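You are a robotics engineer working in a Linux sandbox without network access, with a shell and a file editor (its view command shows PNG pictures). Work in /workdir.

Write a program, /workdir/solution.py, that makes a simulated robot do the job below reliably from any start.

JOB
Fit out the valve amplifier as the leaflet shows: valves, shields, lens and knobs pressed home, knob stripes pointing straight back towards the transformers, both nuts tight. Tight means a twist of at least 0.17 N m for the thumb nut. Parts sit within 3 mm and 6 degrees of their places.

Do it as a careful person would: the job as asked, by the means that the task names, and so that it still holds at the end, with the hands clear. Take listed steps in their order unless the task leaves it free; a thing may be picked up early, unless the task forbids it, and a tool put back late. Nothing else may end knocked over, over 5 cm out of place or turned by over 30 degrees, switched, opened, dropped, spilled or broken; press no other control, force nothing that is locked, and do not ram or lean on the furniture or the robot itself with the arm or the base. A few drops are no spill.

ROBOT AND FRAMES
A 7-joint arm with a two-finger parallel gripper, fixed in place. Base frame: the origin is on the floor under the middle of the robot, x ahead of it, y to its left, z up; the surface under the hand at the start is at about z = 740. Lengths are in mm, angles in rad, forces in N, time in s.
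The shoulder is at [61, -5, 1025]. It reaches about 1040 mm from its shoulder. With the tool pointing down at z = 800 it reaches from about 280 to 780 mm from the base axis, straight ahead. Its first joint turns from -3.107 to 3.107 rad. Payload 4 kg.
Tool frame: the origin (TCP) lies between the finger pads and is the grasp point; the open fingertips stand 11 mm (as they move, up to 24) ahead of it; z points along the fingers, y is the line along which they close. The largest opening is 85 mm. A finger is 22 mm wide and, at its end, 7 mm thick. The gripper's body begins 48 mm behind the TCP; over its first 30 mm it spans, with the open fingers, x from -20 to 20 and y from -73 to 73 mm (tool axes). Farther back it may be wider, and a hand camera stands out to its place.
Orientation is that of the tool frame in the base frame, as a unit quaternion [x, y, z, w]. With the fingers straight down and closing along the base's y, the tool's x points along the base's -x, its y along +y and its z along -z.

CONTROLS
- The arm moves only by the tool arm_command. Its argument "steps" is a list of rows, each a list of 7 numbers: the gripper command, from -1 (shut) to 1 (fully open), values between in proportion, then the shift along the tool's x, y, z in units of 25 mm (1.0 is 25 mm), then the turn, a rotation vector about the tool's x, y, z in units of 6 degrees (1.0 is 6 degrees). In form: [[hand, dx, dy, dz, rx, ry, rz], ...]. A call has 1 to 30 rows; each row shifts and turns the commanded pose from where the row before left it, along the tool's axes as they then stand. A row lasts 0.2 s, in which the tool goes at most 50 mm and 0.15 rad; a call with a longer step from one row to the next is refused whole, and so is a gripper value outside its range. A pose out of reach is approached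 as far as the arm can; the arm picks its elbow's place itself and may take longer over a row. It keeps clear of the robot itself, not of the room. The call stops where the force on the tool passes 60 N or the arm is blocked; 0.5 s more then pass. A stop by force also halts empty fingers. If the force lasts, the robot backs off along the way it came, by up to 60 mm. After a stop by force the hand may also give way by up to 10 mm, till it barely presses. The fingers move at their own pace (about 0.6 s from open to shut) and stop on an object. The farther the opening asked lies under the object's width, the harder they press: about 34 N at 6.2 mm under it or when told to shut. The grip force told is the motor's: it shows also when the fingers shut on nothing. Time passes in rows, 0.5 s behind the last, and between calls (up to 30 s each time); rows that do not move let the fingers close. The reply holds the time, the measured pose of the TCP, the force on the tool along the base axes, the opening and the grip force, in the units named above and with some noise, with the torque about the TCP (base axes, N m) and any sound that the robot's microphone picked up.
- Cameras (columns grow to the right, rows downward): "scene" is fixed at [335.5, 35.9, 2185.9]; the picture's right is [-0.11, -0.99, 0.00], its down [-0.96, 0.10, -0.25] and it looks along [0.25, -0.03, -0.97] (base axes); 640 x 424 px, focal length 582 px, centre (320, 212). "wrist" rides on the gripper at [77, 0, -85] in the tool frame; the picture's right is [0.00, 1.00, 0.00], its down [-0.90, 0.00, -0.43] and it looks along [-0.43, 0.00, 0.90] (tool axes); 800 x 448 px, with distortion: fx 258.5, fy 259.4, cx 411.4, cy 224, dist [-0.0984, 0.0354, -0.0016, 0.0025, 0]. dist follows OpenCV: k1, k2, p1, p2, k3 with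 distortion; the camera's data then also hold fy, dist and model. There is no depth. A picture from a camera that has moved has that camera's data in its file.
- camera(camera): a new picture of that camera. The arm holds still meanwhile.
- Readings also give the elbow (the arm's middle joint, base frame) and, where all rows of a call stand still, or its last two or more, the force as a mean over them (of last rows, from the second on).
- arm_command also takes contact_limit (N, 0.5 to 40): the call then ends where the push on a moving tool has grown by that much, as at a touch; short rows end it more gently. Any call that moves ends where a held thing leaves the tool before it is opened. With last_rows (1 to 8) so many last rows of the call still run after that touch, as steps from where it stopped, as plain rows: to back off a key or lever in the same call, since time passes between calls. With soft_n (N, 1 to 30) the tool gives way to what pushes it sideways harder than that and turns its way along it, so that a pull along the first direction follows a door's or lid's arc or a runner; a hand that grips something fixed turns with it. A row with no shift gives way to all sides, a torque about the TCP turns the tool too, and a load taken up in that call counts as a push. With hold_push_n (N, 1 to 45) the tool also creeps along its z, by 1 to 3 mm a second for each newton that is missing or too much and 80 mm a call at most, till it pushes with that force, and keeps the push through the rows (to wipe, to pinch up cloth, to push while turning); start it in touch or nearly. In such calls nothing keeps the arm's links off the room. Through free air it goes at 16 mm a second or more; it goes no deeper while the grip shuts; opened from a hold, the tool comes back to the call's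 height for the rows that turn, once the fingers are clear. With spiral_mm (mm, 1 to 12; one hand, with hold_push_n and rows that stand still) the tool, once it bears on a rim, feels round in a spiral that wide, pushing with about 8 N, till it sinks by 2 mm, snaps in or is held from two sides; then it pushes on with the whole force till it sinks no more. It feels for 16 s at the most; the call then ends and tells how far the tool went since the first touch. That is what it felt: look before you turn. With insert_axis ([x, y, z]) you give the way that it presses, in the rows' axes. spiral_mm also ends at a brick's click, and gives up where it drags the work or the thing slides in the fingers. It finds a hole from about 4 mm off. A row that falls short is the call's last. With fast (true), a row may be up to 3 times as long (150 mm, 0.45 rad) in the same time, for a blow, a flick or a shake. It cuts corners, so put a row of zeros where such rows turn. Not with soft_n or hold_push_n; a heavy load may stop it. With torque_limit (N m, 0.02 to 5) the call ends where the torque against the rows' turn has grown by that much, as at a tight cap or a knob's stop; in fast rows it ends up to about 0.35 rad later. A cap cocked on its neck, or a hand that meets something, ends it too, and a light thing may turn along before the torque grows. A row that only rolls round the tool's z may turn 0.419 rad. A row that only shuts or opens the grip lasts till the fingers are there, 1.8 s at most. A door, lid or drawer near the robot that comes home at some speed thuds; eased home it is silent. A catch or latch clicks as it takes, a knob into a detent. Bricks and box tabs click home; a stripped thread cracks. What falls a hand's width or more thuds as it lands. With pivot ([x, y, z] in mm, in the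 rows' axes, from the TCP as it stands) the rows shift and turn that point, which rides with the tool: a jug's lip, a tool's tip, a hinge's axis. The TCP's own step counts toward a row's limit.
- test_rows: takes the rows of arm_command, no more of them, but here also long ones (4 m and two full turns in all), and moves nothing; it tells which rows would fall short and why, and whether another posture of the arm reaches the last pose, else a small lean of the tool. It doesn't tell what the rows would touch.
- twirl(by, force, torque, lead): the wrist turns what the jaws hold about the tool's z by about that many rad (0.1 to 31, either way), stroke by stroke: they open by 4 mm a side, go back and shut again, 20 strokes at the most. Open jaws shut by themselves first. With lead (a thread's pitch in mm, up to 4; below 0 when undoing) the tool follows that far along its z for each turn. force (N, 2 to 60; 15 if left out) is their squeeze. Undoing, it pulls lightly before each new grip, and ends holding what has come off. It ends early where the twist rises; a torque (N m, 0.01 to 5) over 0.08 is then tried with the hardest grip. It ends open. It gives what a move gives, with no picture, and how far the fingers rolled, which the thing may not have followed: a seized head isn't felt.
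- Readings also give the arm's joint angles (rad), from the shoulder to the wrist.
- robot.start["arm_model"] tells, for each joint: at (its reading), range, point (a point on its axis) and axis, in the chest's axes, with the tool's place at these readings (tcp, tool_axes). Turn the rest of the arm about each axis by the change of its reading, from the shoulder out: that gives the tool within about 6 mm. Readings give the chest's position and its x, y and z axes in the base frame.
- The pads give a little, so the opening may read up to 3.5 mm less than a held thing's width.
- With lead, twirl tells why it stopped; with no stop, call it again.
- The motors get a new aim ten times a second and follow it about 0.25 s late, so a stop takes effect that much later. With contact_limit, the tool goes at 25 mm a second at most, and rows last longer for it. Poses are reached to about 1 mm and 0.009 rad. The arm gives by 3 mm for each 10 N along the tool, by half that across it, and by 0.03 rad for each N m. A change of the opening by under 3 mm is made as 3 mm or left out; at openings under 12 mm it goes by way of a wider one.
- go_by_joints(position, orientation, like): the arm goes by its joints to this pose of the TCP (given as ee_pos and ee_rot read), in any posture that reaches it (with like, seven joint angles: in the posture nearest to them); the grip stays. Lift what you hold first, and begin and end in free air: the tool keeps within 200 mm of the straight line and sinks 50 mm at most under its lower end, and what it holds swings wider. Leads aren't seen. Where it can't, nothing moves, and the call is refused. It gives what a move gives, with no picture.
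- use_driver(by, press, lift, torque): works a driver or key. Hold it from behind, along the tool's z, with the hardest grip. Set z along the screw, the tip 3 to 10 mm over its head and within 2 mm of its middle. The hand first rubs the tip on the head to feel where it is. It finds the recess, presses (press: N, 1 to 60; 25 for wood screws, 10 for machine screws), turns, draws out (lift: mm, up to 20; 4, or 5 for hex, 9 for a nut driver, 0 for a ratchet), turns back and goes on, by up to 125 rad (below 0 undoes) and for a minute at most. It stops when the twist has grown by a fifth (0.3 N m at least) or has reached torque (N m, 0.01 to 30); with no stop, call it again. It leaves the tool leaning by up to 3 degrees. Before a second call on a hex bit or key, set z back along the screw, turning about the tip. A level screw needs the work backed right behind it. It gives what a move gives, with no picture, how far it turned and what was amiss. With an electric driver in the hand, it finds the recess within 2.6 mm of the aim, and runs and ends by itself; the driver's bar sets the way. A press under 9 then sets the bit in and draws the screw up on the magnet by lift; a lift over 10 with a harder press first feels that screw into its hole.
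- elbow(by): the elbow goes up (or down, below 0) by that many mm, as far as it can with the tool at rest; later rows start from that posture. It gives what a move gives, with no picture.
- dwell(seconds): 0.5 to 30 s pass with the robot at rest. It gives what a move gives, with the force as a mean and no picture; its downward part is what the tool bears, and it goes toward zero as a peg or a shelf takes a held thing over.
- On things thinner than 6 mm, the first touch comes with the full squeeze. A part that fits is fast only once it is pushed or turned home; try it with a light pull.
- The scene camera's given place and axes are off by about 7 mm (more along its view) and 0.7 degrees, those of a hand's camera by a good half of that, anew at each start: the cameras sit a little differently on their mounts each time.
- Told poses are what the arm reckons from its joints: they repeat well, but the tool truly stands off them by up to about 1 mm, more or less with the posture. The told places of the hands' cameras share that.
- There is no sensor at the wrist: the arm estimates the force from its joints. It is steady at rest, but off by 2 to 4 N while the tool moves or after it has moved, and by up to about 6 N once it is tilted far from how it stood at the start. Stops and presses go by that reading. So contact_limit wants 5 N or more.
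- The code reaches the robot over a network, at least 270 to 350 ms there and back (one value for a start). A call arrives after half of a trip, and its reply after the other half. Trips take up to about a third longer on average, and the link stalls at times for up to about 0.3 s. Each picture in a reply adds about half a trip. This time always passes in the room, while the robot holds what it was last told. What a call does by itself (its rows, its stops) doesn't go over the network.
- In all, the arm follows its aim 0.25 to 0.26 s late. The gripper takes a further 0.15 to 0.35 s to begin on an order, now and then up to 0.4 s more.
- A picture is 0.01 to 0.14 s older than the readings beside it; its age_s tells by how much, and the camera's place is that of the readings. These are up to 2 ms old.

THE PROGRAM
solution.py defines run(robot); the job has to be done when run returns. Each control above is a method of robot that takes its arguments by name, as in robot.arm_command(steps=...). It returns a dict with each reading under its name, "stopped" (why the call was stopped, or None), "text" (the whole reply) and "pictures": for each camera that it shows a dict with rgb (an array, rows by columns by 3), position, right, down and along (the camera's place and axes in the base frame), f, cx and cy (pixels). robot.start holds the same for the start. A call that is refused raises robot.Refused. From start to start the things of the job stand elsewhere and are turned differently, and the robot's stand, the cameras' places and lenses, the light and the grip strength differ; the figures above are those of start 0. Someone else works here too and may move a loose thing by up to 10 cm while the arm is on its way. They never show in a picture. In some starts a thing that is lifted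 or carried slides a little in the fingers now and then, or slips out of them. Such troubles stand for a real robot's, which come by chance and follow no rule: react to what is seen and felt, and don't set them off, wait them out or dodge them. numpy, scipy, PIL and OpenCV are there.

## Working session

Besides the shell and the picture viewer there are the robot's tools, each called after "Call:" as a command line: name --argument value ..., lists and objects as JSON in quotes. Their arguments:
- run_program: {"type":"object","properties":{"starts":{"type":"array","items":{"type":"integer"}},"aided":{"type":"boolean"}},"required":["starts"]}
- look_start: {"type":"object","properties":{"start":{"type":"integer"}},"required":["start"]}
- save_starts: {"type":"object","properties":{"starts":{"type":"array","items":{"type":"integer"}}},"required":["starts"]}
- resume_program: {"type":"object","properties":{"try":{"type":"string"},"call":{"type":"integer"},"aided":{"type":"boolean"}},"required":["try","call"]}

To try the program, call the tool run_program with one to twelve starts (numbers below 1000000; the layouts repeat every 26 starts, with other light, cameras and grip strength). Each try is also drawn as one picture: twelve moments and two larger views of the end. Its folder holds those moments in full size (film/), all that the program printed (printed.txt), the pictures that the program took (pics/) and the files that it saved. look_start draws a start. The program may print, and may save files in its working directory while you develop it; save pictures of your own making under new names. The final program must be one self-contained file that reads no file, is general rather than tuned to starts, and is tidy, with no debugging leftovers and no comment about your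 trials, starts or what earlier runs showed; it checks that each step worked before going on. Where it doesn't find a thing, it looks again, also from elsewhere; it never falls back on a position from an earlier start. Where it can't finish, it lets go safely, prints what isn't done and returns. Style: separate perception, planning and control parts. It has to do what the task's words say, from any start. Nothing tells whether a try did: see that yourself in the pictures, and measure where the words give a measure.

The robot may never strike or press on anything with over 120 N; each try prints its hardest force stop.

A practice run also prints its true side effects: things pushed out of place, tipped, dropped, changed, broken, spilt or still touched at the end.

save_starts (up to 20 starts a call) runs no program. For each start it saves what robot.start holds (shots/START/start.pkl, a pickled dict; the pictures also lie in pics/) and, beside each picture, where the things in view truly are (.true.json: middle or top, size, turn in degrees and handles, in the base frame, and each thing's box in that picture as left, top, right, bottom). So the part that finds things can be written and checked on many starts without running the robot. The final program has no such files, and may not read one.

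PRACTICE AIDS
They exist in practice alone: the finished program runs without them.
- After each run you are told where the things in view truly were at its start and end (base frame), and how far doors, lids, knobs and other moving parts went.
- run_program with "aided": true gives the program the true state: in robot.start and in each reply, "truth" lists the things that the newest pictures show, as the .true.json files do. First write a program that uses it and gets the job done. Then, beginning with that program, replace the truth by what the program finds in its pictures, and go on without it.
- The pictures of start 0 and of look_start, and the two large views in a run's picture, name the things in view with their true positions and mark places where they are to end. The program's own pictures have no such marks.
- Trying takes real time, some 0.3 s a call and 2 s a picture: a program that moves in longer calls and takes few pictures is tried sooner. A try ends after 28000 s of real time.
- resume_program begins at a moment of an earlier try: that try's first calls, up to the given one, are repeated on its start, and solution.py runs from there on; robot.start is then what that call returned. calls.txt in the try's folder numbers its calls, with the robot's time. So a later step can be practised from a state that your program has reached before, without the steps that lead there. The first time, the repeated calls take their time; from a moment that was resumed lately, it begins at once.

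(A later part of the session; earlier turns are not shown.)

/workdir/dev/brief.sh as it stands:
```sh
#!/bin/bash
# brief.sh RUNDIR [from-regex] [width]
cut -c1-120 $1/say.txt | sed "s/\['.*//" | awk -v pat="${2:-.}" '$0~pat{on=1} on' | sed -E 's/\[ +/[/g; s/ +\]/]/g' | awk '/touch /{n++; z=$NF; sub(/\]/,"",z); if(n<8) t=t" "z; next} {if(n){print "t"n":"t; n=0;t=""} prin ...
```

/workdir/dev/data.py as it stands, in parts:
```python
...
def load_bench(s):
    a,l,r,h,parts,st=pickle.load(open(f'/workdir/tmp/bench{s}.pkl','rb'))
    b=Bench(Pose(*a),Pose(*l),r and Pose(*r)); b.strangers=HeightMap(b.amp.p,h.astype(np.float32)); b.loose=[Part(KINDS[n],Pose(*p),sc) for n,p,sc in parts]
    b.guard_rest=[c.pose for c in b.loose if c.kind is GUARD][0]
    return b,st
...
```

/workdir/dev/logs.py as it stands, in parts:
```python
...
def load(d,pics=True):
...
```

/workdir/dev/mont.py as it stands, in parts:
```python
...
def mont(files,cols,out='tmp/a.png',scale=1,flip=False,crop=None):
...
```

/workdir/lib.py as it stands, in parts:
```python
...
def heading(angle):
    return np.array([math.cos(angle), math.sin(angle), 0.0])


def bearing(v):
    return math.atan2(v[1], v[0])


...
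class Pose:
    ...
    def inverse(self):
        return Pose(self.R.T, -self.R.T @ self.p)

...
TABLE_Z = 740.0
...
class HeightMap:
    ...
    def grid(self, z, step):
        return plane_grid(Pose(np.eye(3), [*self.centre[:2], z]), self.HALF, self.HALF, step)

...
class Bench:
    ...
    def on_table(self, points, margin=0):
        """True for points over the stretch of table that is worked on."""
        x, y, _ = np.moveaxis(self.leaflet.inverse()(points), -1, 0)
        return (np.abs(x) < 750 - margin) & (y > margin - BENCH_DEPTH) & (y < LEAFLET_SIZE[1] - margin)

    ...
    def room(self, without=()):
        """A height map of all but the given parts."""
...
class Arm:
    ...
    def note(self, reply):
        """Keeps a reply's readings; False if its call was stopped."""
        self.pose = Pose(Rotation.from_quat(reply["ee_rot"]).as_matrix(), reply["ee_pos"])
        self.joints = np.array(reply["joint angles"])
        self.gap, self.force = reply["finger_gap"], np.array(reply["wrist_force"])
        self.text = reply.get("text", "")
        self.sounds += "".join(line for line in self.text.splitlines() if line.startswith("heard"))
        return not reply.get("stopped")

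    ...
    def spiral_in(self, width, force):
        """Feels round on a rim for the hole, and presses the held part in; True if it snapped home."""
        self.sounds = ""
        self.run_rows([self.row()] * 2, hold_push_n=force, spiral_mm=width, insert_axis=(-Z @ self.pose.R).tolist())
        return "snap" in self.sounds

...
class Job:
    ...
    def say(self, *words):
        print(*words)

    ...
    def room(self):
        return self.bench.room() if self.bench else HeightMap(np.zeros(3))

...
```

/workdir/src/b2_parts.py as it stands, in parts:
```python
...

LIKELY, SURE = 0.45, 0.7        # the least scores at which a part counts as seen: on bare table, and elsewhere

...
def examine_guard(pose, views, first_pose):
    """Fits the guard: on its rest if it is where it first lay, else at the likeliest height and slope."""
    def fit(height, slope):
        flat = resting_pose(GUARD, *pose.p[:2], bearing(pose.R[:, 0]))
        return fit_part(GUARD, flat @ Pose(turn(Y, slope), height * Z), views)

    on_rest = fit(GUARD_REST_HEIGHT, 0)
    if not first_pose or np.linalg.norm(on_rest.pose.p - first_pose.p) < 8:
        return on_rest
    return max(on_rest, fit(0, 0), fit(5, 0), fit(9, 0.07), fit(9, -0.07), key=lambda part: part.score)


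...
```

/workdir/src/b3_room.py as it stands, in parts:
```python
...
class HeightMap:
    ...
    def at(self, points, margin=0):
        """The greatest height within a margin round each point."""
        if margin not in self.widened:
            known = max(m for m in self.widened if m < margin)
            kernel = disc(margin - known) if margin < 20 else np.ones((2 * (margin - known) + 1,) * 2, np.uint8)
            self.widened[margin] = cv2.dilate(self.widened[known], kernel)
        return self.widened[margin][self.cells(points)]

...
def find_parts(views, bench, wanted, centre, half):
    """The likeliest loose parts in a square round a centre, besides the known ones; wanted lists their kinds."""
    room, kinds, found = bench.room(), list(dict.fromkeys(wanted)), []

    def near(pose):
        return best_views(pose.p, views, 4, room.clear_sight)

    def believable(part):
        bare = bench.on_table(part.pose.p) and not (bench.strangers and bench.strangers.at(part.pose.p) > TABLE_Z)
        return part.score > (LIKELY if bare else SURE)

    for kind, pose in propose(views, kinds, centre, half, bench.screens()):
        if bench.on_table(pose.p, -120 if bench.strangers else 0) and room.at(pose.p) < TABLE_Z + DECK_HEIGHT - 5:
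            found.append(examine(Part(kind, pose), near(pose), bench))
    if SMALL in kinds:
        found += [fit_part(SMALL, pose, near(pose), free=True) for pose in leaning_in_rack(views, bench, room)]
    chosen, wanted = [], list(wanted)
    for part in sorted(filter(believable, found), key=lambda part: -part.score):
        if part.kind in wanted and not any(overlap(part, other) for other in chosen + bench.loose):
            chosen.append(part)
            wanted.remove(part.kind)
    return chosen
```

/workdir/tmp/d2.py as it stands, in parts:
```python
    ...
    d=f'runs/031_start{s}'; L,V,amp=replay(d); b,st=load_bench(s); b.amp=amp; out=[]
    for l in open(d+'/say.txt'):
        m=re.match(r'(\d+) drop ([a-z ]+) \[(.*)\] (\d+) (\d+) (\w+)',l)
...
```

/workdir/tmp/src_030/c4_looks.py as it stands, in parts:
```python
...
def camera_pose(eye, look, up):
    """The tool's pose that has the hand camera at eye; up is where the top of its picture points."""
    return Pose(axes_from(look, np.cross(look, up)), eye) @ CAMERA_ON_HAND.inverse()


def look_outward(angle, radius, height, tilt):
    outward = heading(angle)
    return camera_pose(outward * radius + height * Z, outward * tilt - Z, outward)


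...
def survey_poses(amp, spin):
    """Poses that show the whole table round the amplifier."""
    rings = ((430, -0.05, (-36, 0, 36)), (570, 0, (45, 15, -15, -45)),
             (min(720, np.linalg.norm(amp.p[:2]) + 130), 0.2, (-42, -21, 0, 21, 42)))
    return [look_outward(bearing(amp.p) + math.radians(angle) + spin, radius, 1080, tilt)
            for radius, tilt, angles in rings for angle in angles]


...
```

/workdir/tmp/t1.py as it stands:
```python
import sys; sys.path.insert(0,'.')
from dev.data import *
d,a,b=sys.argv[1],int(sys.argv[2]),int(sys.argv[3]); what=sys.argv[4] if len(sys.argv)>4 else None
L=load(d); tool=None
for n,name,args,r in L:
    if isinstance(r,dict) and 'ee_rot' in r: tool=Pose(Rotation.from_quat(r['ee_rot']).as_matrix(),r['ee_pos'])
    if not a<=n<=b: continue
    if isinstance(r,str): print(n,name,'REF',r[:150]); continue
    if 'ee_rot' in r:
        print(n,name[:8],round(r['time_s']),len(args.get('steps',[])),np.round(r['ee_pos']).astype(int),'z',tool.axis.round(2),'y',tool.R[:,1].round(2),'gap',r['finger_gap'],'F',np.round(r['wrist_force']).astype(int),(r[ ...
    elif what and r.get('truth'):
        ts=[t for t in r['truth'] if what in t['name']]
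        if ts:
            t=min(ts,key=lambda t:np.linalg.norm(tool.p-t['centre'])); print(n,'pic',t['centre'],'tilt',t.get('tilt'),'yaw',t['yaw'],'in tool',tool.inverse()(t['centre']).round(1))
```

View /workdir/tmp/a.png

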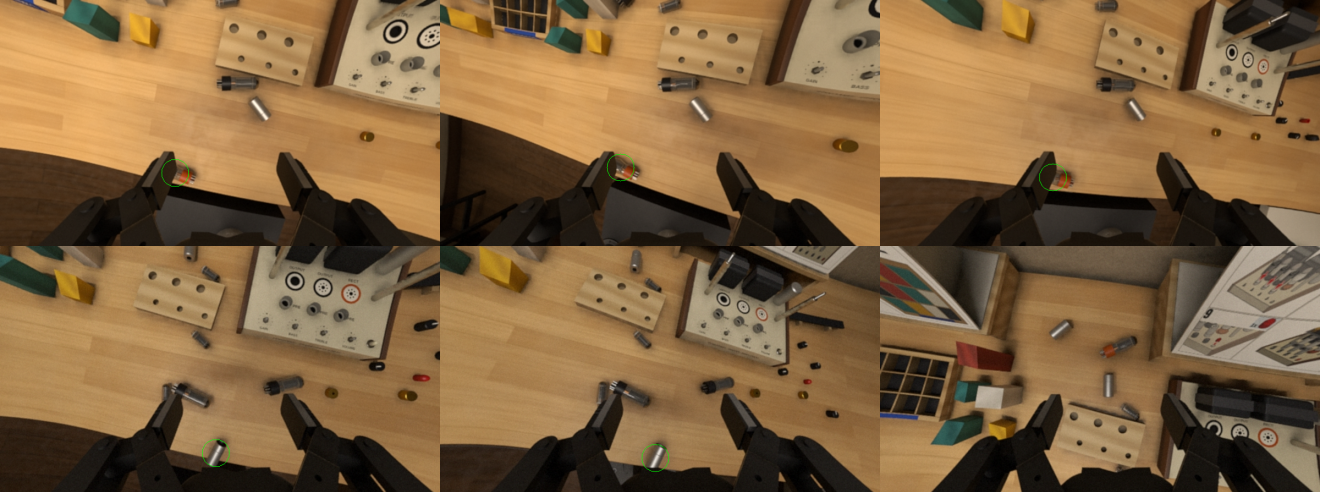

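```bash
cd /workdir && cat > tmp/d7.py <<'EOF'
import sys,glob,re; sys.path.insert(0,'.')
from dev.data import *
ims=[]
for s in (11,4,6,7,13,16,20,24,12):
    b,st=load_bench(s); room=b.room(); im=cv2.applyColorMap(((room.heights-740)*1.6).clip(0,255).astype(np.uint8),cv2.COLORMAP_TURBO)
    im[~b.on_table(room.grid(740,1.0))]//=3
    ims.append(np.ascontiguousarray(im.transpose(1,0,2)[::-1,::-1][400:1300]))
mont(ims,3,scale=.28)
EOF
python tmp/d7.py
```

```text
(no output)
```

View /workdir/tmp/a.png

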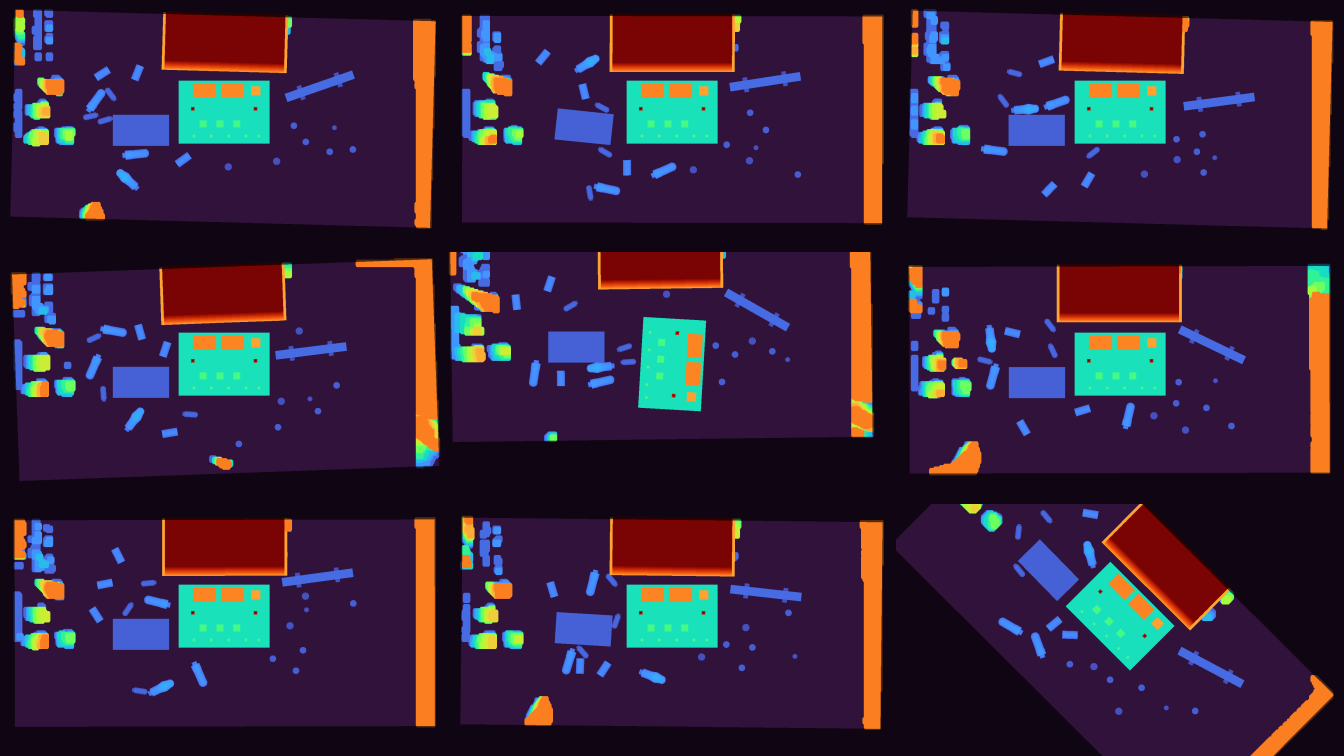

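```bash
cd /workdir && python - <<'EOF'
def sub(f,a,b,n=1):
    s=open(f).read(); assert s.count(a)==n,(f,a,s.count(a)); open(f,'w').write(s.replace(a,b))
sub('src/c4_looks.py','''    return [look_outward(bearing(amp.p) + math.radians(angle) + spin, radius, 1080, tilt)
            for radius, tilt, angles in rings for angle in angles]
''','''    near_edge = [heading(bearing(amp.p) + spin + angle) for angle in (0.4, -0.4)]
    return ([camera_pose(380 * outward + 1080 * Z, -Z, np.cross(Z, outward)) for outward in near_edge]
            + [look_outward(bearing(amp.p) + math.radians(angle) + spin, radius, 1080, tilt)
               for radius, tilt, angles in rings for angle in angles])
''')
sub('src/b3_room.py','''        bare = bench.on_table(part.pose.p) and not (bench.strangers and bench.strangers.at(part.pose.p) > TABLE_Z)
        return part.score > (LIKELY if bare else SURE)
''','''        return part.score > (SURE if bench.strangers and bench.strangers.at(part.pose.p) > TABLE_Z else LIKELY)
''')
sub('src/b3_room.py','bench.on_table(pose.p, -120 if bench.strangers else 0)','bench.on_table(pose.p, -25)')
sub('src/b2_parts.py','''    if not first_pose or np.linalg.norm(on_rest.pose.p - first_pose.p) < 8:''','''    if not first_pose or np.linalg.norm(np.abs(first_pose.inverse()(on_rest.pose(100 * X))) - 100 * X) < 10:''')
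sub('src/b2_parts.py',"on bare table, and elsewhere","on bare table, and among strangers")
EOF
cat tmp/t3.py >/dev/null; python tmp/t3.py runs/030_start0 runs/030_start23 runs/030_start2 runs/030_start8 runs/030_start10 2>&1 | grep -v shield | awk '$14!=0 || $16>1' | head -50; python tmp/t1.py runs/030_start0 140 165 rectifier | cut -c1-150
```

```text
t0 output  35 slant 62 miss ahead -0.5 side -0.4 tilt 1 -> z 829.0 tilt 1 tries 1 spirals 0
t0 output  92 slant 54 miss ahead -1.2 side 0.1 tilt 1 -> z 829.0 tilt 3 tries 1 spirals 0
t0 rectifi 126 slant 48 miss ahead 15.2 side 3.8 tilt 2 -> z 989.0 tilt 94 tries 32 spirals 0
t0 rectifi 333 slant 25 miss ahead -0.7 side -0.6 tilt 0 -> z 831.0 tilt 0 tries 1 spirals 0
t0 small v 366 slant 30 miss ahead -0.5 side 0.0 tilt 1 -> z 813.0 tilt 0 tries 1 spirals 0
t0 small v 400 slant 68 miss ahead -0.2 side -0.3 tilt 1 -> z 813.0 tilt 0 tries 1 spirals 0
t0 small v 461 slant 30 miss ahead 0.5 side 0.7 tilt 0 -> z 813.0 tilt 0 tries 1 spirals 0
t0 valve s 494 slant 67 miss ahead 0.3 side -0.4 tilt 0 -> z 819.0 tilt 0 tries 1 spirals 0
t0 valve s 548 slant 30 miss ahead 0.5 side 0.7 tilt 1 -> z 819.0 tilt 0 tries 1 spirals 0
t0 valve s 612 slant 52 miss ahead 0.4 side -0.0 tilt 1 -> z 819.0 tilt 0 tries 1 spirals 0
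23 output  56 slant 31 miss ahead 0.6 side -0.5 tilt 1 -> z 829.0 tilt 1 tries 1 spirals 0
23 output  130 slant 61 miss ahead -0.6 side 0.6 tilt 1 -> z 829.0 tilt 1 tries 1 spirals 0
23 rectifi 164 slant 40 miss ahead 0.6 side -1.7 tilt 1 -> z 831.0 tilt 2 tries 1 spirals 0
23 small v 201 slant 28 miss ahead -1.7 side 0.4 tilt 4 -> z 992.0 tilt 8 tries 6 spirals 0
23 small v 327 slant 38 miss ahead -0.7 side 0.7 tilt 1 -> z 813.0 tilt 1 tries 1 spirals 0
23 small v 382 slant 68 miss ahead 1.0 side 0.2 tilt 1 -> z 813.0 tilt 0 tries 1 spirals 0
23 small v 439 slant 68 miss ahead 0.8 side 0.4 tilt 1 -> z 813.0 tilt 0 tries 1 spirals 0
23 valve s 470 slant 38 miss ahead -0.5 side -0.3 tilt 0 -> z 819.0 tilt 0 tries 1 spirals 1
23 valve s 534 slant 30 miss ahead -1.4 side -0.1 tilt 0 -> z 819.0 tilt 0 tries 1 spirals 1
23 valve s 593 slant 53 miss ahead 0.5 side -0.3 tilt 0 -> z 819.0 tilt 0 tries 1 spirals 0
t2 output  38 slant 31 miss ahead 0.6 side 0.1 tilt 1 -> z 829.0 tilt 1 tries 1 spirals 0
t2 output  102 slant 31 miss ahead 0.2 side 0.7 tilt 1 -> z 829.0 tilt 0 tries 1 spirals 0
t2 rectifi 158 slant 47 miss ahead -0.1 side -1.8 tilt 1 -> z 831.0 tilt 0 tries 1 spirals 0
t2 small v 193 slant 45 miss ahead 1.5 side -1.1 tilt 0 -> z 813.0 tilt 2 tries 1 spirals 0
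t2 small v 227 slant 68 miss ahead -0.0 side -0.1 tilt 1 -> z 813.0 tilt 0 tries 1 spirals 0
t2 small v 259 slant 3 miss ahead -2.0 side -0.2 tilt 6 -> z 813.0 tilt 4 tries 1 spirals 1
t2 valve s 289 slant 45 miss ahead -3.5 side 0.1 tilt 1 -> z 819.0 tilt 0 tries 1 spirals 1
t2 valve s 320 slant 60 miss ahead -1.4 side -0.8 tilt 1 -> z 819.0 tilt 0 tries 1 spirals 1
t2 valve s 372 slant 53 miss ahead -0.5 side -1.0 tilt 0 -> z 819.0 tilt 0 tries 2 spirals 2
t8 output  35 slant 32 miss ahead -1.1 side -0.1 tilt 1 -> z 829.0 tilt 3 tries 1 spirals 0
t8 output  71 slant 61 miss ahead -0.5 side 0.6 tilt 1 -> z 829.0 tilt 1 tries 1 spirals 0
t8 rectifi 128 slant 40 miss ahead -0.5 side -0.3 tilt 0 -> z 831.0 tilt 1 tries 1 spirals 0
t8 small v 163 slant 60 miss ahead 0.1 side 0.5 tilt 1 -> z 813.0 tilt 1 tries 1 spirals 0
t8 small v 218 slant 68 miss ahead -0.8 side -0.7 tilt 0 -> z 813.0 tilt 3 tries 1 spirals 0
t8 small v 275 slant 67 miss ahead -1.8 side 0.7 tilt 0 -> z 813.0 tilt 2 tries 1 spirals 0
t8 valve s 309 slant 45 miss ahead 0.7 side 0.6 tilt 1 -> z 819.0 tilt 0 tries 3 spirals 3
t8 valve s 369 slant 30 miss ahead 0.5 side -0.1 tilt 2 -> z 819.0 tilt 0 tries 1 spirals 0
t8 valve s 401 slant 60 miss ahead 0.7 side 0.4 tilt 0 -> z 819.0 tilt 0 tries 1 spirals 0
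10 output  36 slant 69 miss ahead 0.7 side 0.2 tilt 1 -> z 829.0 tilt 1 tries 1 spirals 0
10 output  69 slant 69 miss ahead 0.9 side 1.1 tilt 1 -> z 829.0 tilt 2 tries 1 spirals 0
10 rectifi 145 slant 47 miss ahead -0.7 side 0.4 tilt 1 -> z 831.0 tilt 0 tries 1 spirals 0
10 small v 180 slant 67 miss ahead 1.8 side -0.9 tilt 1 -> z 813.0 tilt 0 tries 1 spirals 1
10 small v 235 slant 30 miss ahead 0.3 side -1.3 tilt 1 -> z 813.0 tilt 0 tries 1 spirals 0
10 small v 290 slant 30 miss ahead -0.5 side -0.5 tilt 0 -> z 813.0 tilt 0 tries 1 spirals 0
10 valve s 322 slant 38 miss ahead 1.1 side -0.1 tilt 1 -> z 819.0 tilt 0 tries 1 spirals 0
10 valve s 378 slant 30 miss ahead -0.5 side -1.7 tilt 1 -> z 819.0 tilt 0 tries 1 spirals 0
10 valve s 435 slant 60 miss ahead 0.6 side -1.5 tilt 1 -> z 819.0 tilt 0 tries 2 spirals 2
140 go_by_jo 317 0 [573 -58 930] z [ 0.3  -0.07 -0.95] y [0.93 0.23 0.27] gap 38.5 F [-1  1  0] 
141 go_by_jo 321 0 [ 732  -61 1000] z [ 0.72 -0.16 -0.68] y [0.23 0.97 0.  ] gap 38.5 F [ 0  1 -1] 
142 pic [742.0, -63.0, 974.0] tilt 3 yaw 84.0 in tool [12.1 -0.1 25.2]
143 arm_comm 323 6 [733 -62 879] z [ 0.72 -0.17 -0.67] y [ 0.23  0.97 -0.  ] gap 38.5 F [0 2 1] 
144 pic [743.0, -64.0, 853.0] tilt 2 yaw 84.0 in tool [12.1  0.2 25.4]
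145 arm_comm 325 2 [732 -61 873] z [ 0.72 -0.16 -0.68] y [0.23 0.97 0.  ] gap 38.5 F [0 1 2] 
146 arm_comm 326 1 [732 -60 874] z [ 0.72 -0.17 -0.67] y [ 0.23  0.97 -0.01] gap 38.5 F [0 0 1] 
147 arm_comm 328 7 [732 -62 867] z [ 0.72 -0.17 -0.67] y [ 0.23  0.97 -0.  ] gap 38.5 F [1 0 1] stopped in row 5: the force on the tool changed by as 
148 arm_comm 329 1 [733 -62 867] z [ 0.72 -0.17 -0.68] y [0.23 0.97 0.  ] gap 38.5 F [-1 -1  5] 
149 arm_comm 330 1 [733 -62 867] z [ 0.72 -0.17 -0.67] y [ 0.23  0.97 -0.  ] gap 38.5 F [-1 -1  8] 
150 arm_comm 331 1 [732 -61 867] z [ 0.72 -0.17 -0.67] y [ 0.23  0.97 -0.  ] gap 38.5 F [-1 -2 11] 
151 arm_comm 332 1 [733 -61 867] z [ 0.72 -0.17 -0.67] y [ 0.23  0.97 -0.  ] gap 38.5 F [-2 -2 14] 
152 arm_comm 333 1 [733 -60 868] z [ 0.72 -0.17 -0.68] y [ 0.23  0.97 -0.  ] gap 38.5 F [0 0 2] 
153 arm_comm 334 2 [731 -61 873] z [ 0.72 -0.17 -0.67] y [ 0.23  0.97 -0.  ] gap 38.5 F [-1  1  0] 
154 arm_comm 335 1 [730 -60 874] z [ 0.72 -0.17 -0.67] y [ 0.23  0.97 -0.  ] gap 38.5 F [-1  0  0] 
155 arm_comm 337 7 [730 -61 868] z [ 0.72 -0.17 -0.68] y [ 0.23  0.97 -0.  ] gap 38.5 F [-2  1  2] stopped in row 4: the force on the tool changed by 
156 arm_comm 338 2 [734 -61 874] z [ 0.72 -0.16 -0.68] y [0.23 0.97 0.01] gap 38.5 F [0 1 1] 
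157 arm_comm 339 1 [734 -62 873] z [ 0.72 -0.17 -0.68] y [ 0.23  0.97 -0.  ] gap 38.5 F [0 2 1] 
158 arm_comm 341 7 [734 -62 867] z [ 0.72 -0.17 -0.67] y [0.23 0.97 0.  ] gap 38.5 F [1 2 4] stopped in row 5: the force on the tool changed by as muc
159 arm_comm 342 2 [731 -62 873] z [ 0.71 -0.17 -0.68] y [ 0.23  0.97 -0.  ] gap 38.5 F [1 0 2] 
160 arm_comm 343 1 [731 -62 873] z [ 0.71 -0.17 -0.68] y [ 0.23  0.97 -0.  ] gap 38.5 F [1 0 2] 
161 arm_comm 345 7 [732 -62 868] z [ 0.72 -0.17 -0.68] y [ 0.23  0.97 -0.  ] gap 38.5 F [1 1 4] stopped in row 4: the force on the tool changed by as 
162 arm_comm 346 2 [731 -59 874] z [ 0.72 -0.17 -0.67] y [ 0.23  0.97 -0.  ] gap 38.5 F [0 0 2] 
163 arm_comm 347 1 [731 -60 874] z [ 0.72 -0.17 -0.67] y [0.23 0.97 0.  ] gap 38.5 F [0 0 2] 
164 arm_comm 349 7 [733 -59 868] z [ 0.72 -0.17 -0.67] y [0.23 0.97 0.  ] gap 38.5 F [0 0 3] stopped in row 4: the force on the tool changed by as muc
165 arm_comm 350 2 [732 -63 874] z [ 0.71 -0.17 -0.68] y [ 0.23  0.97 -0.  ] gap 38.5 F [ 0 -1  1] 
```

```bash
cd /workdir && cat > tmp/v1.py <<'EOF'
import sys; sys.path.insert(0,'.')
from dev.logs import *
for d in sys.argv[1:]:
    L=load(d,False); seen=[]; out=[]
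    for n,name,a,r in L:
        if not isinstance(r,dict): continue
        for t in r.get('truth') or []:
            if t['name']=='small valve' and 805<t['centre'][2]<822 and t['tilt']<30:
                k=(*map(int,t['centre']),t['tilt'])
                if k not in seen: seen.append(k); out.append(f'{n}:{k}')
    print(d,*out)
EOF
python tmp/v1.py runs/030_start{0,2,5,7,8,10,23}; dev/brief.sh runs/030_start8 "shield" 300 | head -4;  python tmp/t1.py runs/030_start8 326 368 "small" | cut -c1-20,55-200
```

```text
runs/030_start0 389:(703, 78, 820, 1) 390:(703, 78, 820, 0) 391:(703, 78, 819, 0) 392:(703, 78, 818, 1) 393:(703, 78, 817, 0) 395:(703, 78, 813, 0) 421:(697, 19, 820, 1) 422:(697, 19, 819, 0) 423:(697, 19, 819, 1) 424:(697, 19, 818, 1) 425:(697, 19, 817, 0) 426:(697, 19, 816, 1) 427:(697, 19, 813, 0) 428:(697, 19, 813, 1) 483:(690, -41, 820, 0) 484:(690, -41, 819, 1) 485:(690, -41, 819, 0) 486:(690, -41, 818, 1) 487:(690, -41, 817, 0) 488:(690, -41, 816, 1) 489:(691, -41, 813, 0) 490:(690, -41, 813, 0)
runs/030_start2 216:(633, -105, 820, 0) 217:(633, -105, 819, 0) 219:(633, -105, 818, 0) 220:(633, -105, 817, 0) 221:(633, -105, 816, 1) 222:(632, -106, 813, 2) 223:(632, -106, 813, 3) 249:(633, -45, 819, 0) 250:(633, -45, 819, 1) 251:(633, -45, 818, 0) 252:(633, -45, 818, 1) 253:(633, -45, 817, 0) 254:(633, -45, 813, 0) 285:(631, 15, 813, 4) 347:(632, 15, 813, 4) 394:(632, 15, 813, 3) 398:(632, 13, 814, 4) 399:(632, 14, 814, 3) 401:(632, 14, 814, 2) 402:(633, 16, 814, 2)
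runs/030_start5 182:(583, -305, 819, 0) 184:(583, -305, 818, 0) 186:(583, -305, 817, 0) 187:(583, -305, 813, 0) 214:(584, -244, 821, 1) 215:(583, -245, 820, 1) 216:(583, -245, 819, 1) 217:(583, -244, 818, 1) 218:(583, -245, 817, 1) 219:(583, -244, 816, 1) 220:(583, -245, 813, 1) 221:(583, -245, 813, 0) 249:(583, -185, 821, 1) 250:(583, -185, 820, 1) 251:(583, -185, 819, 1) 252:(583, -185, 818, 1) 253:(583, -185, 817, 1) 254:(584, -185, 813, 2) 255:(583, -185, 813, 2) 403:(583, -185, 813, 1)
runs/030_start7 163:(583, 65, 819, 1) 165:(583, 65, 818, 1) 166:(583, 65, 817, 1) 167:(583, 65, 816, 0) 168:(583, 65, 813, 0) 236:(583, -55, 819, 1) 238:(583, -55, 818, 1) 239:(583, -55, 817, 1) 240:(583, -55, 816, 1) 241:(583, -55, 813, 0) 290:(583, 5, 819, 1) 292:(583, 5, 818, 1) 293:(583, 5, 817, 1) 295:(583, 5, 813, 1) 296:(583, 5, 813, 0)
runs/030_start8 185:(683, -155, 820, 0) 186:(684, -155, 820, 1) 187:(683, -155, 819, 0) 188:(683, -155, 819, 1) 189:(685, -153, 817, 5) 191:(685, -153, 816, 5) 192:(683, -155, 813, 1) 239:(683, -95, 821, 1) 240:(684, -95, 820, 1) 241:(683, -95, 819, 1) 242:(684, -95, 819, 1) 243:(684, -95, 817, 1) 244:(684, -95, 816, 1) 245:(684, -96, 816, 3) 246:(684, -96, 813, 3) 296:(684, -95, 813, 3) 299:(683, -35, 819, 0) 301:(684, -36, 818, 2) 302:(683, -36, 817, 2) 303:(683, -36, 816, 2) 304:(684, -36, 813, 2) 306:(684, -95, 813, 2) 336:(683, -155, 814, 1) 336:(683, -36, 813, 2) 337:(683, -153, 814, 4) 339:(683, -154, 814, 3) 340:(684, -157, 815, 5) 341:(683, -157, 815, 4) 344:(684, -156, 815, 2) 344:(683, -35, 813, 2) 392:(683, -35, 813, 1)
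runs/030_start10 209:(732, -134, 813, 1) 210:(732, -134, 813, 0) 258:(672, -133, 819, 0) 260:(672, -133, 818, 0) 261:(672, -133, 818, 1) 262:(672, -133, 817, 0) 263:(672, -133, 816, 0) 264:(672, -133, 813, 0) 312:(612, -132, 820, 0) 313:(612, -132, 819, 0) 314:(612, -132, 818, 0) 315:(612, -132, 817, 0) 316:(612, -132, 817, 1) 317:(612, -132, 813, 0) 462:(612, -134, 814, 4) 463:(612, -132, 814, 1)
runs/030_start23 348:(753, -32, 821, 0) 349:(753, -32, 820, 0) 350:(753, -32, 819, 0) 352:(753, -32, 818, 0) 353:(753, -32, 817, 1) 354:(753, -32, 816, 0) 355:(754, -31, 813, 0) 356:(754, -32, 813, 1) 357:(754, -31, 813, 1) 407:(693, -38, 821, 0) 408:(694, -38, 820, 0) 409:(694, -38, 819, 1) 411:(694, -38, 818, 0) 412:(694, -38, 817, 0) 413:(694, -38, 816, 0) 414:(694, -38, 813, 1) 416:(694, -38, 813, 0) 460:(634, -45, 820, 0) 461:(634, -45, 819, 1) 463:(634, -45, 818, 1) 464:(634, -45, 817, 1) 465:(634, -45, 813, 0) 499:(754, -32, 813, 0) 618:(753, -32, 813, 0) 699:(753, -31, 813, 0)
309 valve shield (45, -42) fit [401. 169.] 3.6;seen 0.80 0.6 2;gap -0.2;t1: 10.9;p11.1F;336 spiral [-1. 2.4 10.5] False;t1: 44.9;340 spiral [0.3 -5.5 9.9] False;t1: 45.4;344 spiral [-0.6 -0.3 -2.3] True
348 valve shield fetch [537. 335.] 2.3;seen 0.74 0.9 0;gap -0.6;laid [-0.2 -0.4 -1.4]
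369 valve shield (-15, -42) fit [486. 219.] 4.6;seen 0.82 3.7 2;gap -1.0;t1: 0.9;p-0.5T
401 valve shield (-75, -42) fit [635. 320.] 4.8;seen 0.74 2.7 5;gap -0.6;t1: 0.7;p-0.7T
326 pic [683.0, -155l [123.7   1.1 141.6]
327 arm_comm 618 5 [71] y [-0.7   0.71  0.  ] gap 28.3 F [ 1 -1 -1] 
328 pic [683.0, -155l [46.2  0.6 63.4]
329 arm_comm 620 2 [71] y [-0.71  0.7  -0.  ] gap 28.3 F [ 0 -1  0] 
330 arm_comm 621 1 [71] y [-0.71  0.7   0.  ] gap 28.3 F [ 1 -1  0] 
331 arm_comm 624 16 .71] y [-0.7   0.71  0.  ] gap 28.3 F [ 1 -3  1] stopped in row 13: the force on the tool changed by as much as was ask
332 arm_comm 626 1 [71] y [-0.7   0.71 -0.  ] gap 28.3 F [ 0 -3  6] 
333 arm_comm 627 1 [71] y [-0.71  0.7  -0.  ] gap 28.3 F [-2 -2  9] 
334 arm_comm 628 1 [71] y [-0.71  0.71 -0.  ] gap 28.3 F [-1 -1 12] 
335 arm_comm 629 1 [71] y [-0.71  0.71 -0.  ] gap 28.3 F [ 1 -2  1] 
336 arm_comm 646 2 [71] y [-0.7   0.72 -0.02] gap 28.3 F [-2 -5  8] 
337 arm_comm 648 3 [71] y [-0.7   0.71  0.01] gap 28.3 F [ 1 -2  0] 
338 arm_comm 649 1 [71] y [-0.71  0.71  0.01] gap 28.3 F [ 0 -2  0] 
339 arm_comm 651 16 .71] y [-0.71  0.71  0.  ] gap 28.3 F [ 1 -2  0] stopped in row 5: the force on the tool changed by as much as was aske
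340 arm_comm 670 2 [69] y [-0.72  0.69  0.01] gap 28.3 F [7 7 6] 
341 arm_comm 672 3 [72] y [-0.7   0.72 -0.01] gap 28.3 F [ 3 -3  0] 
342 arm_comm 673 2 [ y [-0.71  0.7   0.  ] gap 28.3 F [ 1 -2 -1] 
343 arm_comm 675 16 ] y [-0.71  0.7   0.  ] gap 28.3 F [ 1 -2  1] stopped in row 5: the force on the tool changed by as much as was aske
344 arm_comm 683 2 [69] y [-0.71  0.7  -0.01] gap 28.3 F [ 2 -1  0] stopped in row 2: it sank and bears again, or is held from two sides;  heard: snap
345 arm_comm 684 1 [69] y [-0.71  0.7  -0.01] gap 42.0 F [ 1 -1  0] 
346 arm_comm 687 7 [69] y [-0.71  0.7  -0.01] gap 42.0 F [ 2  0 -1] 
347 arm_comm 688 5 [71] y [-0.71  0.71  0.  ] gap 42.0 F [ 2 -2 -2] 
348 pic [684.0, -156l [121.8  -0.6 139.5]
349 arm_comm 693 1 [71] y [-0.71  0.71  0.  ] gap 85.3 F [ 2 -2 -1] 
350 go_by_jo 698 0 [99] y [ 0.63 -0.78 -0.  ] gap 85.3 F [ 2 -2  2] 
351 pic [683.0, -35.-138.5  379.3  170.5]
352 arm_comm 702 8 [ y [ 0.63 -0.78 -0.  ] gap 85.3 F [ 1 -2  1] 
353 pic [683.0, -35.-115.9  379.     4.2]
354 arm_comm 705 1 [ y [ 0.63 -0.78 -0.  ] gap 42.8 F [ 2 -2  1] 
355 arm_comm 706 3 [ y [ 0.64 -0.77 -0.  ] gap 42.8 F [ 1 -2  1] 
356 arm_comm 707 1 [ y [ 0.64 -0.77 -0.  ] gap 42.8 F [ 1 -2  0] 
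357 arm_comm 710 8 [ y [ 0.63 -0.78 -0.  ] gap 42.8 F [ 2 -2 -1] 
358 arm_comm 712 1 [ y [ 0.63 -0.78  0.01] gap 27.9 F [ 2 -2 -1] 
359 pic [683.0, -35.-107.6  379.   -57.7]
360 arm_comm 714 3 [ y [ 0.63 -0.78  0.01] gap 27.9 F [ 2 -1 -2] 
361 arm_comm 717 9 [99] y [ 0.63 -0.77 -0.  ] gap 27.9 F [ 2 -2  0] 
362 pic [683.0, -35.-140.4  377.1  168.3]
363 go_by_jo 723 0 [99] y [ 0.89  0.45 -0.  ] gap 27.9 F [ 2 -2  1] 
364 pic [683.0, -35.-332.9   60.4  145.5]
365 arm_comm 726 9 [ y [0.89 0.46 0.  ] gap 27.9 F [ 1 -2  1] 
366 arm_comm 729 9 [ y [0.89 0.46 0.  ] gap 27.9 F [ 1 -1  2] 
367 arm_comm 730 1 [ y [0.89 0.45 0.  ] gap 42.8 F [ 1 -2  1] 
368 arm_comm 732 4 [ y [0.89 0.45 0.  ] gap 42.8 F [ 2 -2  0] 
```

```bash
cd /workdir && cat > tmp/v2.py <<'EOF'
import sys,glob,re; sys.path.insert(0,'.')
from dev.data import *
for d in sorted(glob.glob('runs/030_start*')):
    L=load(d,False); R={n:(name,a,r) for n,name,a,r in L}
    lines=open(d+'/say.txt').read().splitlines()
    for i,l in enumerate(lines):
        m=re.match(r'(\d+) valve shield \((-?\d+), (-?\d+)\) fit',l)
        if not m: continue
        rest=list(itertools.takewhile(lambda x:x.split(' ',1)[1].startswith(' '),lines[i+1:-1]))
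        t=[x for x in rest if ' touch [' in x]
        if not t: continue
        n=int(t[0].split()[0]); short=float(t[0].split()[-1].strip(']'))
        r0=R[n-1][2]; 
        T=[t for t in R[n][2]['truth'] if t['name']=='valve shield']; 
        if not T: continue
        sh=min(T,key=lambda t:np.linalg.norm(np.subtract(t['centre'],R[n][2]['ee_pos'])))
        print(d[-2:],n,'short',short,sh['centre'],sh['tilt'],end=' ')
        if 8<short<14:
            for c in range(n+1,n+5):
                r=R[c][2]
                if R[c][1].get('spiral_mm'): break
                F=np.subtract(r['wrist_force'],r0['wrist_force']); tq=np.subtract(r['torque'],r0['torque'])*1000
                if F[2]<7: continue
                dz=804-r['ee_pos'][2]; x=(F[0]*dz-tq[1])/F[2]; y=(tq[0]+F[1]*dz)/F[2]
                print(F.round(0),(np.array([x,y])+r['ee_pos'][:2]-sh['centre'][:2]).round(0),end=' ')
            ev=[x for x in rest if 'spiral' in x]
            print('->',[x.split('spiral')[1] for x in ev],end='')
        print()
EOF
python tmp/v2.py
```

```text
t0 515 short 0.4 [703.0, 79.0, 820.0] 0 
t0 571 short 0.6 [697.0, 19.0, 820.0] 0 
t0 633 short 0.6 [690.0, -41.0, 820.0] 0 
t1 357 short 11.8 [684.0, -104.0, 831.0] 0 [-1. -2. 10.] [-18.  -1.] [-2. -3. 13.] [-7.  6.] [-2. -3. 16.] [-6. 13.] -> [' [-0.5 -0.8 -7. ] False', ' [-2.2 -1.1  0.4] False']
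10 345 short 0.5 [732.0, -134.0, 820.0] 1 Traceback (most recent call last):
  File "/workdir/tmp/v2.py", line 12, in <module>
    n=int(t[0].split()[0]); short=float(t[0].split()[-1].strip(']'))
                                  ~~~~~^^^^^^^^^^^^^^^^^^^^^^^^^^^^^
ValueError: could not convert string to float: ''
```

```bash
cd /workdir && sed -i "s/short=float(t\[0\].split()\[-1\].strip('\]'))/short=float(t[0].replace(']','').split()[-1])/" tmp/v2.py && python tmp/v2.py; python - <<'EOF'
import sys; sys.path.insert(0,'/workdir')
from dev.logs import *
L=load('/workdir/runs/030_start8',False)
for n,name,a,r in L:
    if 329<=n<=336: print(n,r['ee_pos'],r['wrist_force'],r['torque'])
print(L[336][3]['text'])
EOF
```

```text
t0 515 short 0.4 [703.0, 79.0, 820.0] 0 
t0 571 short 0.6 [697.0, 19.0, 820.0] 0 
t0 633 short 0.6 [690.0, -41.0, 820.0] 0 
t1 357 short 11.8 [684.0, -104.0, 831.0] 0 [-1. -2. 10.] [-18.  -1.] [-2. -3. 13.] [-7.  6.] [-2. -3. 16.] [-6. 13.] -> [' [-0.5 -0.8 -7. ] False', ' [-2.2 -1.1  0.4] False']
10 345 short 0.5 [732.0, -134.0, 820.0] 1 
10 400 short 12.0 [670.0, -133.0, 831.0] 1 -> []
10 457 short 11.3 [611.0, -133.0, 831.0] 0 [-2.  2. 11.] [  6. -14.] [-3.  1. 16.] [ 2. -5.] -> [' [-0.2  0.2 10.8] False', ' [ 0.5  1.2 -2.9] True']
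t2 311 short 10.7 [631.0, -108.0, 831.0] 0 [-3. -1. 10.] [36. 20.] [-4. -2. 15.] [12. 24.] -> [' [ 2.1  1.8 -1.5] True']
t2 342 short 10.4 [632.0, -44.0, 831.0] 0 [-4.  2. 10.] [  5. -16.] [-4.  3. 15.] [ 1. -5.] -> [' [ 0.1  0.8 -6. ] True']
t2 393 short 10.7 [632.0, 15.0, 831.0] 0 [-7.  2. 11.] [ 44. -11.] [-9.  4. 16.] [ 35. -17.] -> [' [-1.  -0.4 10.4] False', ' [ 0.4  0.5 -2.3] True']
23 495 short 12.4 [754.0, -32.0, 831.0] 1 [-2. -1.  7.] [6. 6.] [-2. -0. 11.] [-0.  4.] [-4. -1. 15.] [ 9. 20.] -> [' [-0.   0.4 -0.2] True']
23 555 short 12.9 [694.0, -40.0, 831.0] 0 [-4. -2. 10.] [39. 18.] [-5. -3. 14.] [31. 16.] -> [' [-0.   0.3  0.6] True']
23 615 short 0.8 [635.0, -45.0, 820.0] 0 
t5 282 short 10.9 [582.0, -305.0, 831.0] 0 [-3.  1.  8.] [29. -4.] [-4.  2. 13.] [ 17. -12.] -> [' [ 0.9  0.2 -1.8] True']
t5 337 short 11.9 [581.0, -245.0, 831.0] 1 -> []
t5 374 short 0.4 [583.0, -185.0, 821.0] 1 
t7 323 short 12.1 [581.0, 66.0, 831.0] 0 [-2.  0. 11.] [-12.  -9.] [-4.  0. 16.] [-6. -9.] -> [' [ 0.3 -0.4 -1.1] True']
t7 377 short 1.2 [583.0, -55.0, 821.0] 1 
t7 409 short 12.2 [583.0, 4.0, 831.0] 1 [-3. -1.  8.] [49. 70.] [-5. -3. 13.] [41. 55.] -> [' [ -0.8   1.1 -15.6] True']
t8 331 short 10.9 [683.0, -155.0, 831.0] 1 [-3. -1.  9.] [-6.  5.] [-3.  0. 12.] [-6. -8.] -> [' [-1.   2.4 10.5] False', ' [ 0.3 -5.5  9.9] False', ' [-0.6 -0.3 -2.3] True']
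t8 391 short 0.9 [684.0, -94.0, 821.0] 1 
t8 423 short 0.7 [683.0, -35.0, 820.0] 1 
329 [675.5, -163.9, 885.8] [0.4, -1.2, -0.2] [0.2, 0.26, -0.02]
330 [674.3, -165.1, 886.3] [1.2, -1.3, 0.0] [0.2, 0.35, 0.0]
331 [674.9, -164.3, 843.0] [1.4, -3.1, 1.0] [0.28, 0.24, 0.31]
332 [675.2, -164.0, 843.3] [-0.4, -2.6, 5.5] [0.36, 0.34, 0.23]
333 [675.6, -164.4, 843.2] [-2.0, -2.2, 9.4] [0.3, 0.46, 0.16]
334 [675.8, -164.3, 843.2] [-1.4, -1.3, 12.5] [0.21, 0.44, 0.32]
335 [675.7, -164.3, 843.2] [1.0, -1.9, 0.6] [0.15, 0.29, 0.25]
336 [673.9, -162.0, 842.6] [-2.4, -4.9, 8.2] [0.25, 0.07, 0.09]
time_s: 646.5
ee_pos: [673.9, -162.0, 842.6]
ee_rot: [-0.35, 0.855, 0.136, 0.358]
wrist_force: [-2.4, -4.9, 8.2]
mean force: [0.43, -2.82, 7.49]
torque: [0.25, 0.07, 0.09]
finger_gap: 28.3
grasp_force: 34.6
joint angles: [-0.639, 0.906, -0.063, 1.459, -1.011, 0.883, -1.044]
elbow: [322.0, -201.9, 1284.8]
joints allow a turn about the tool's z of: [2.094, -5.585]
the tool went since the first touch: [-1.9, 2.2, -0.7]
chest position: [-0.1, -0.1, 1024.8]
chest axes: [[1.0, 0.0, 0.0003], [0.0, 1.0, 0.0], [-0.0003, 0.0, 1.0]]
```

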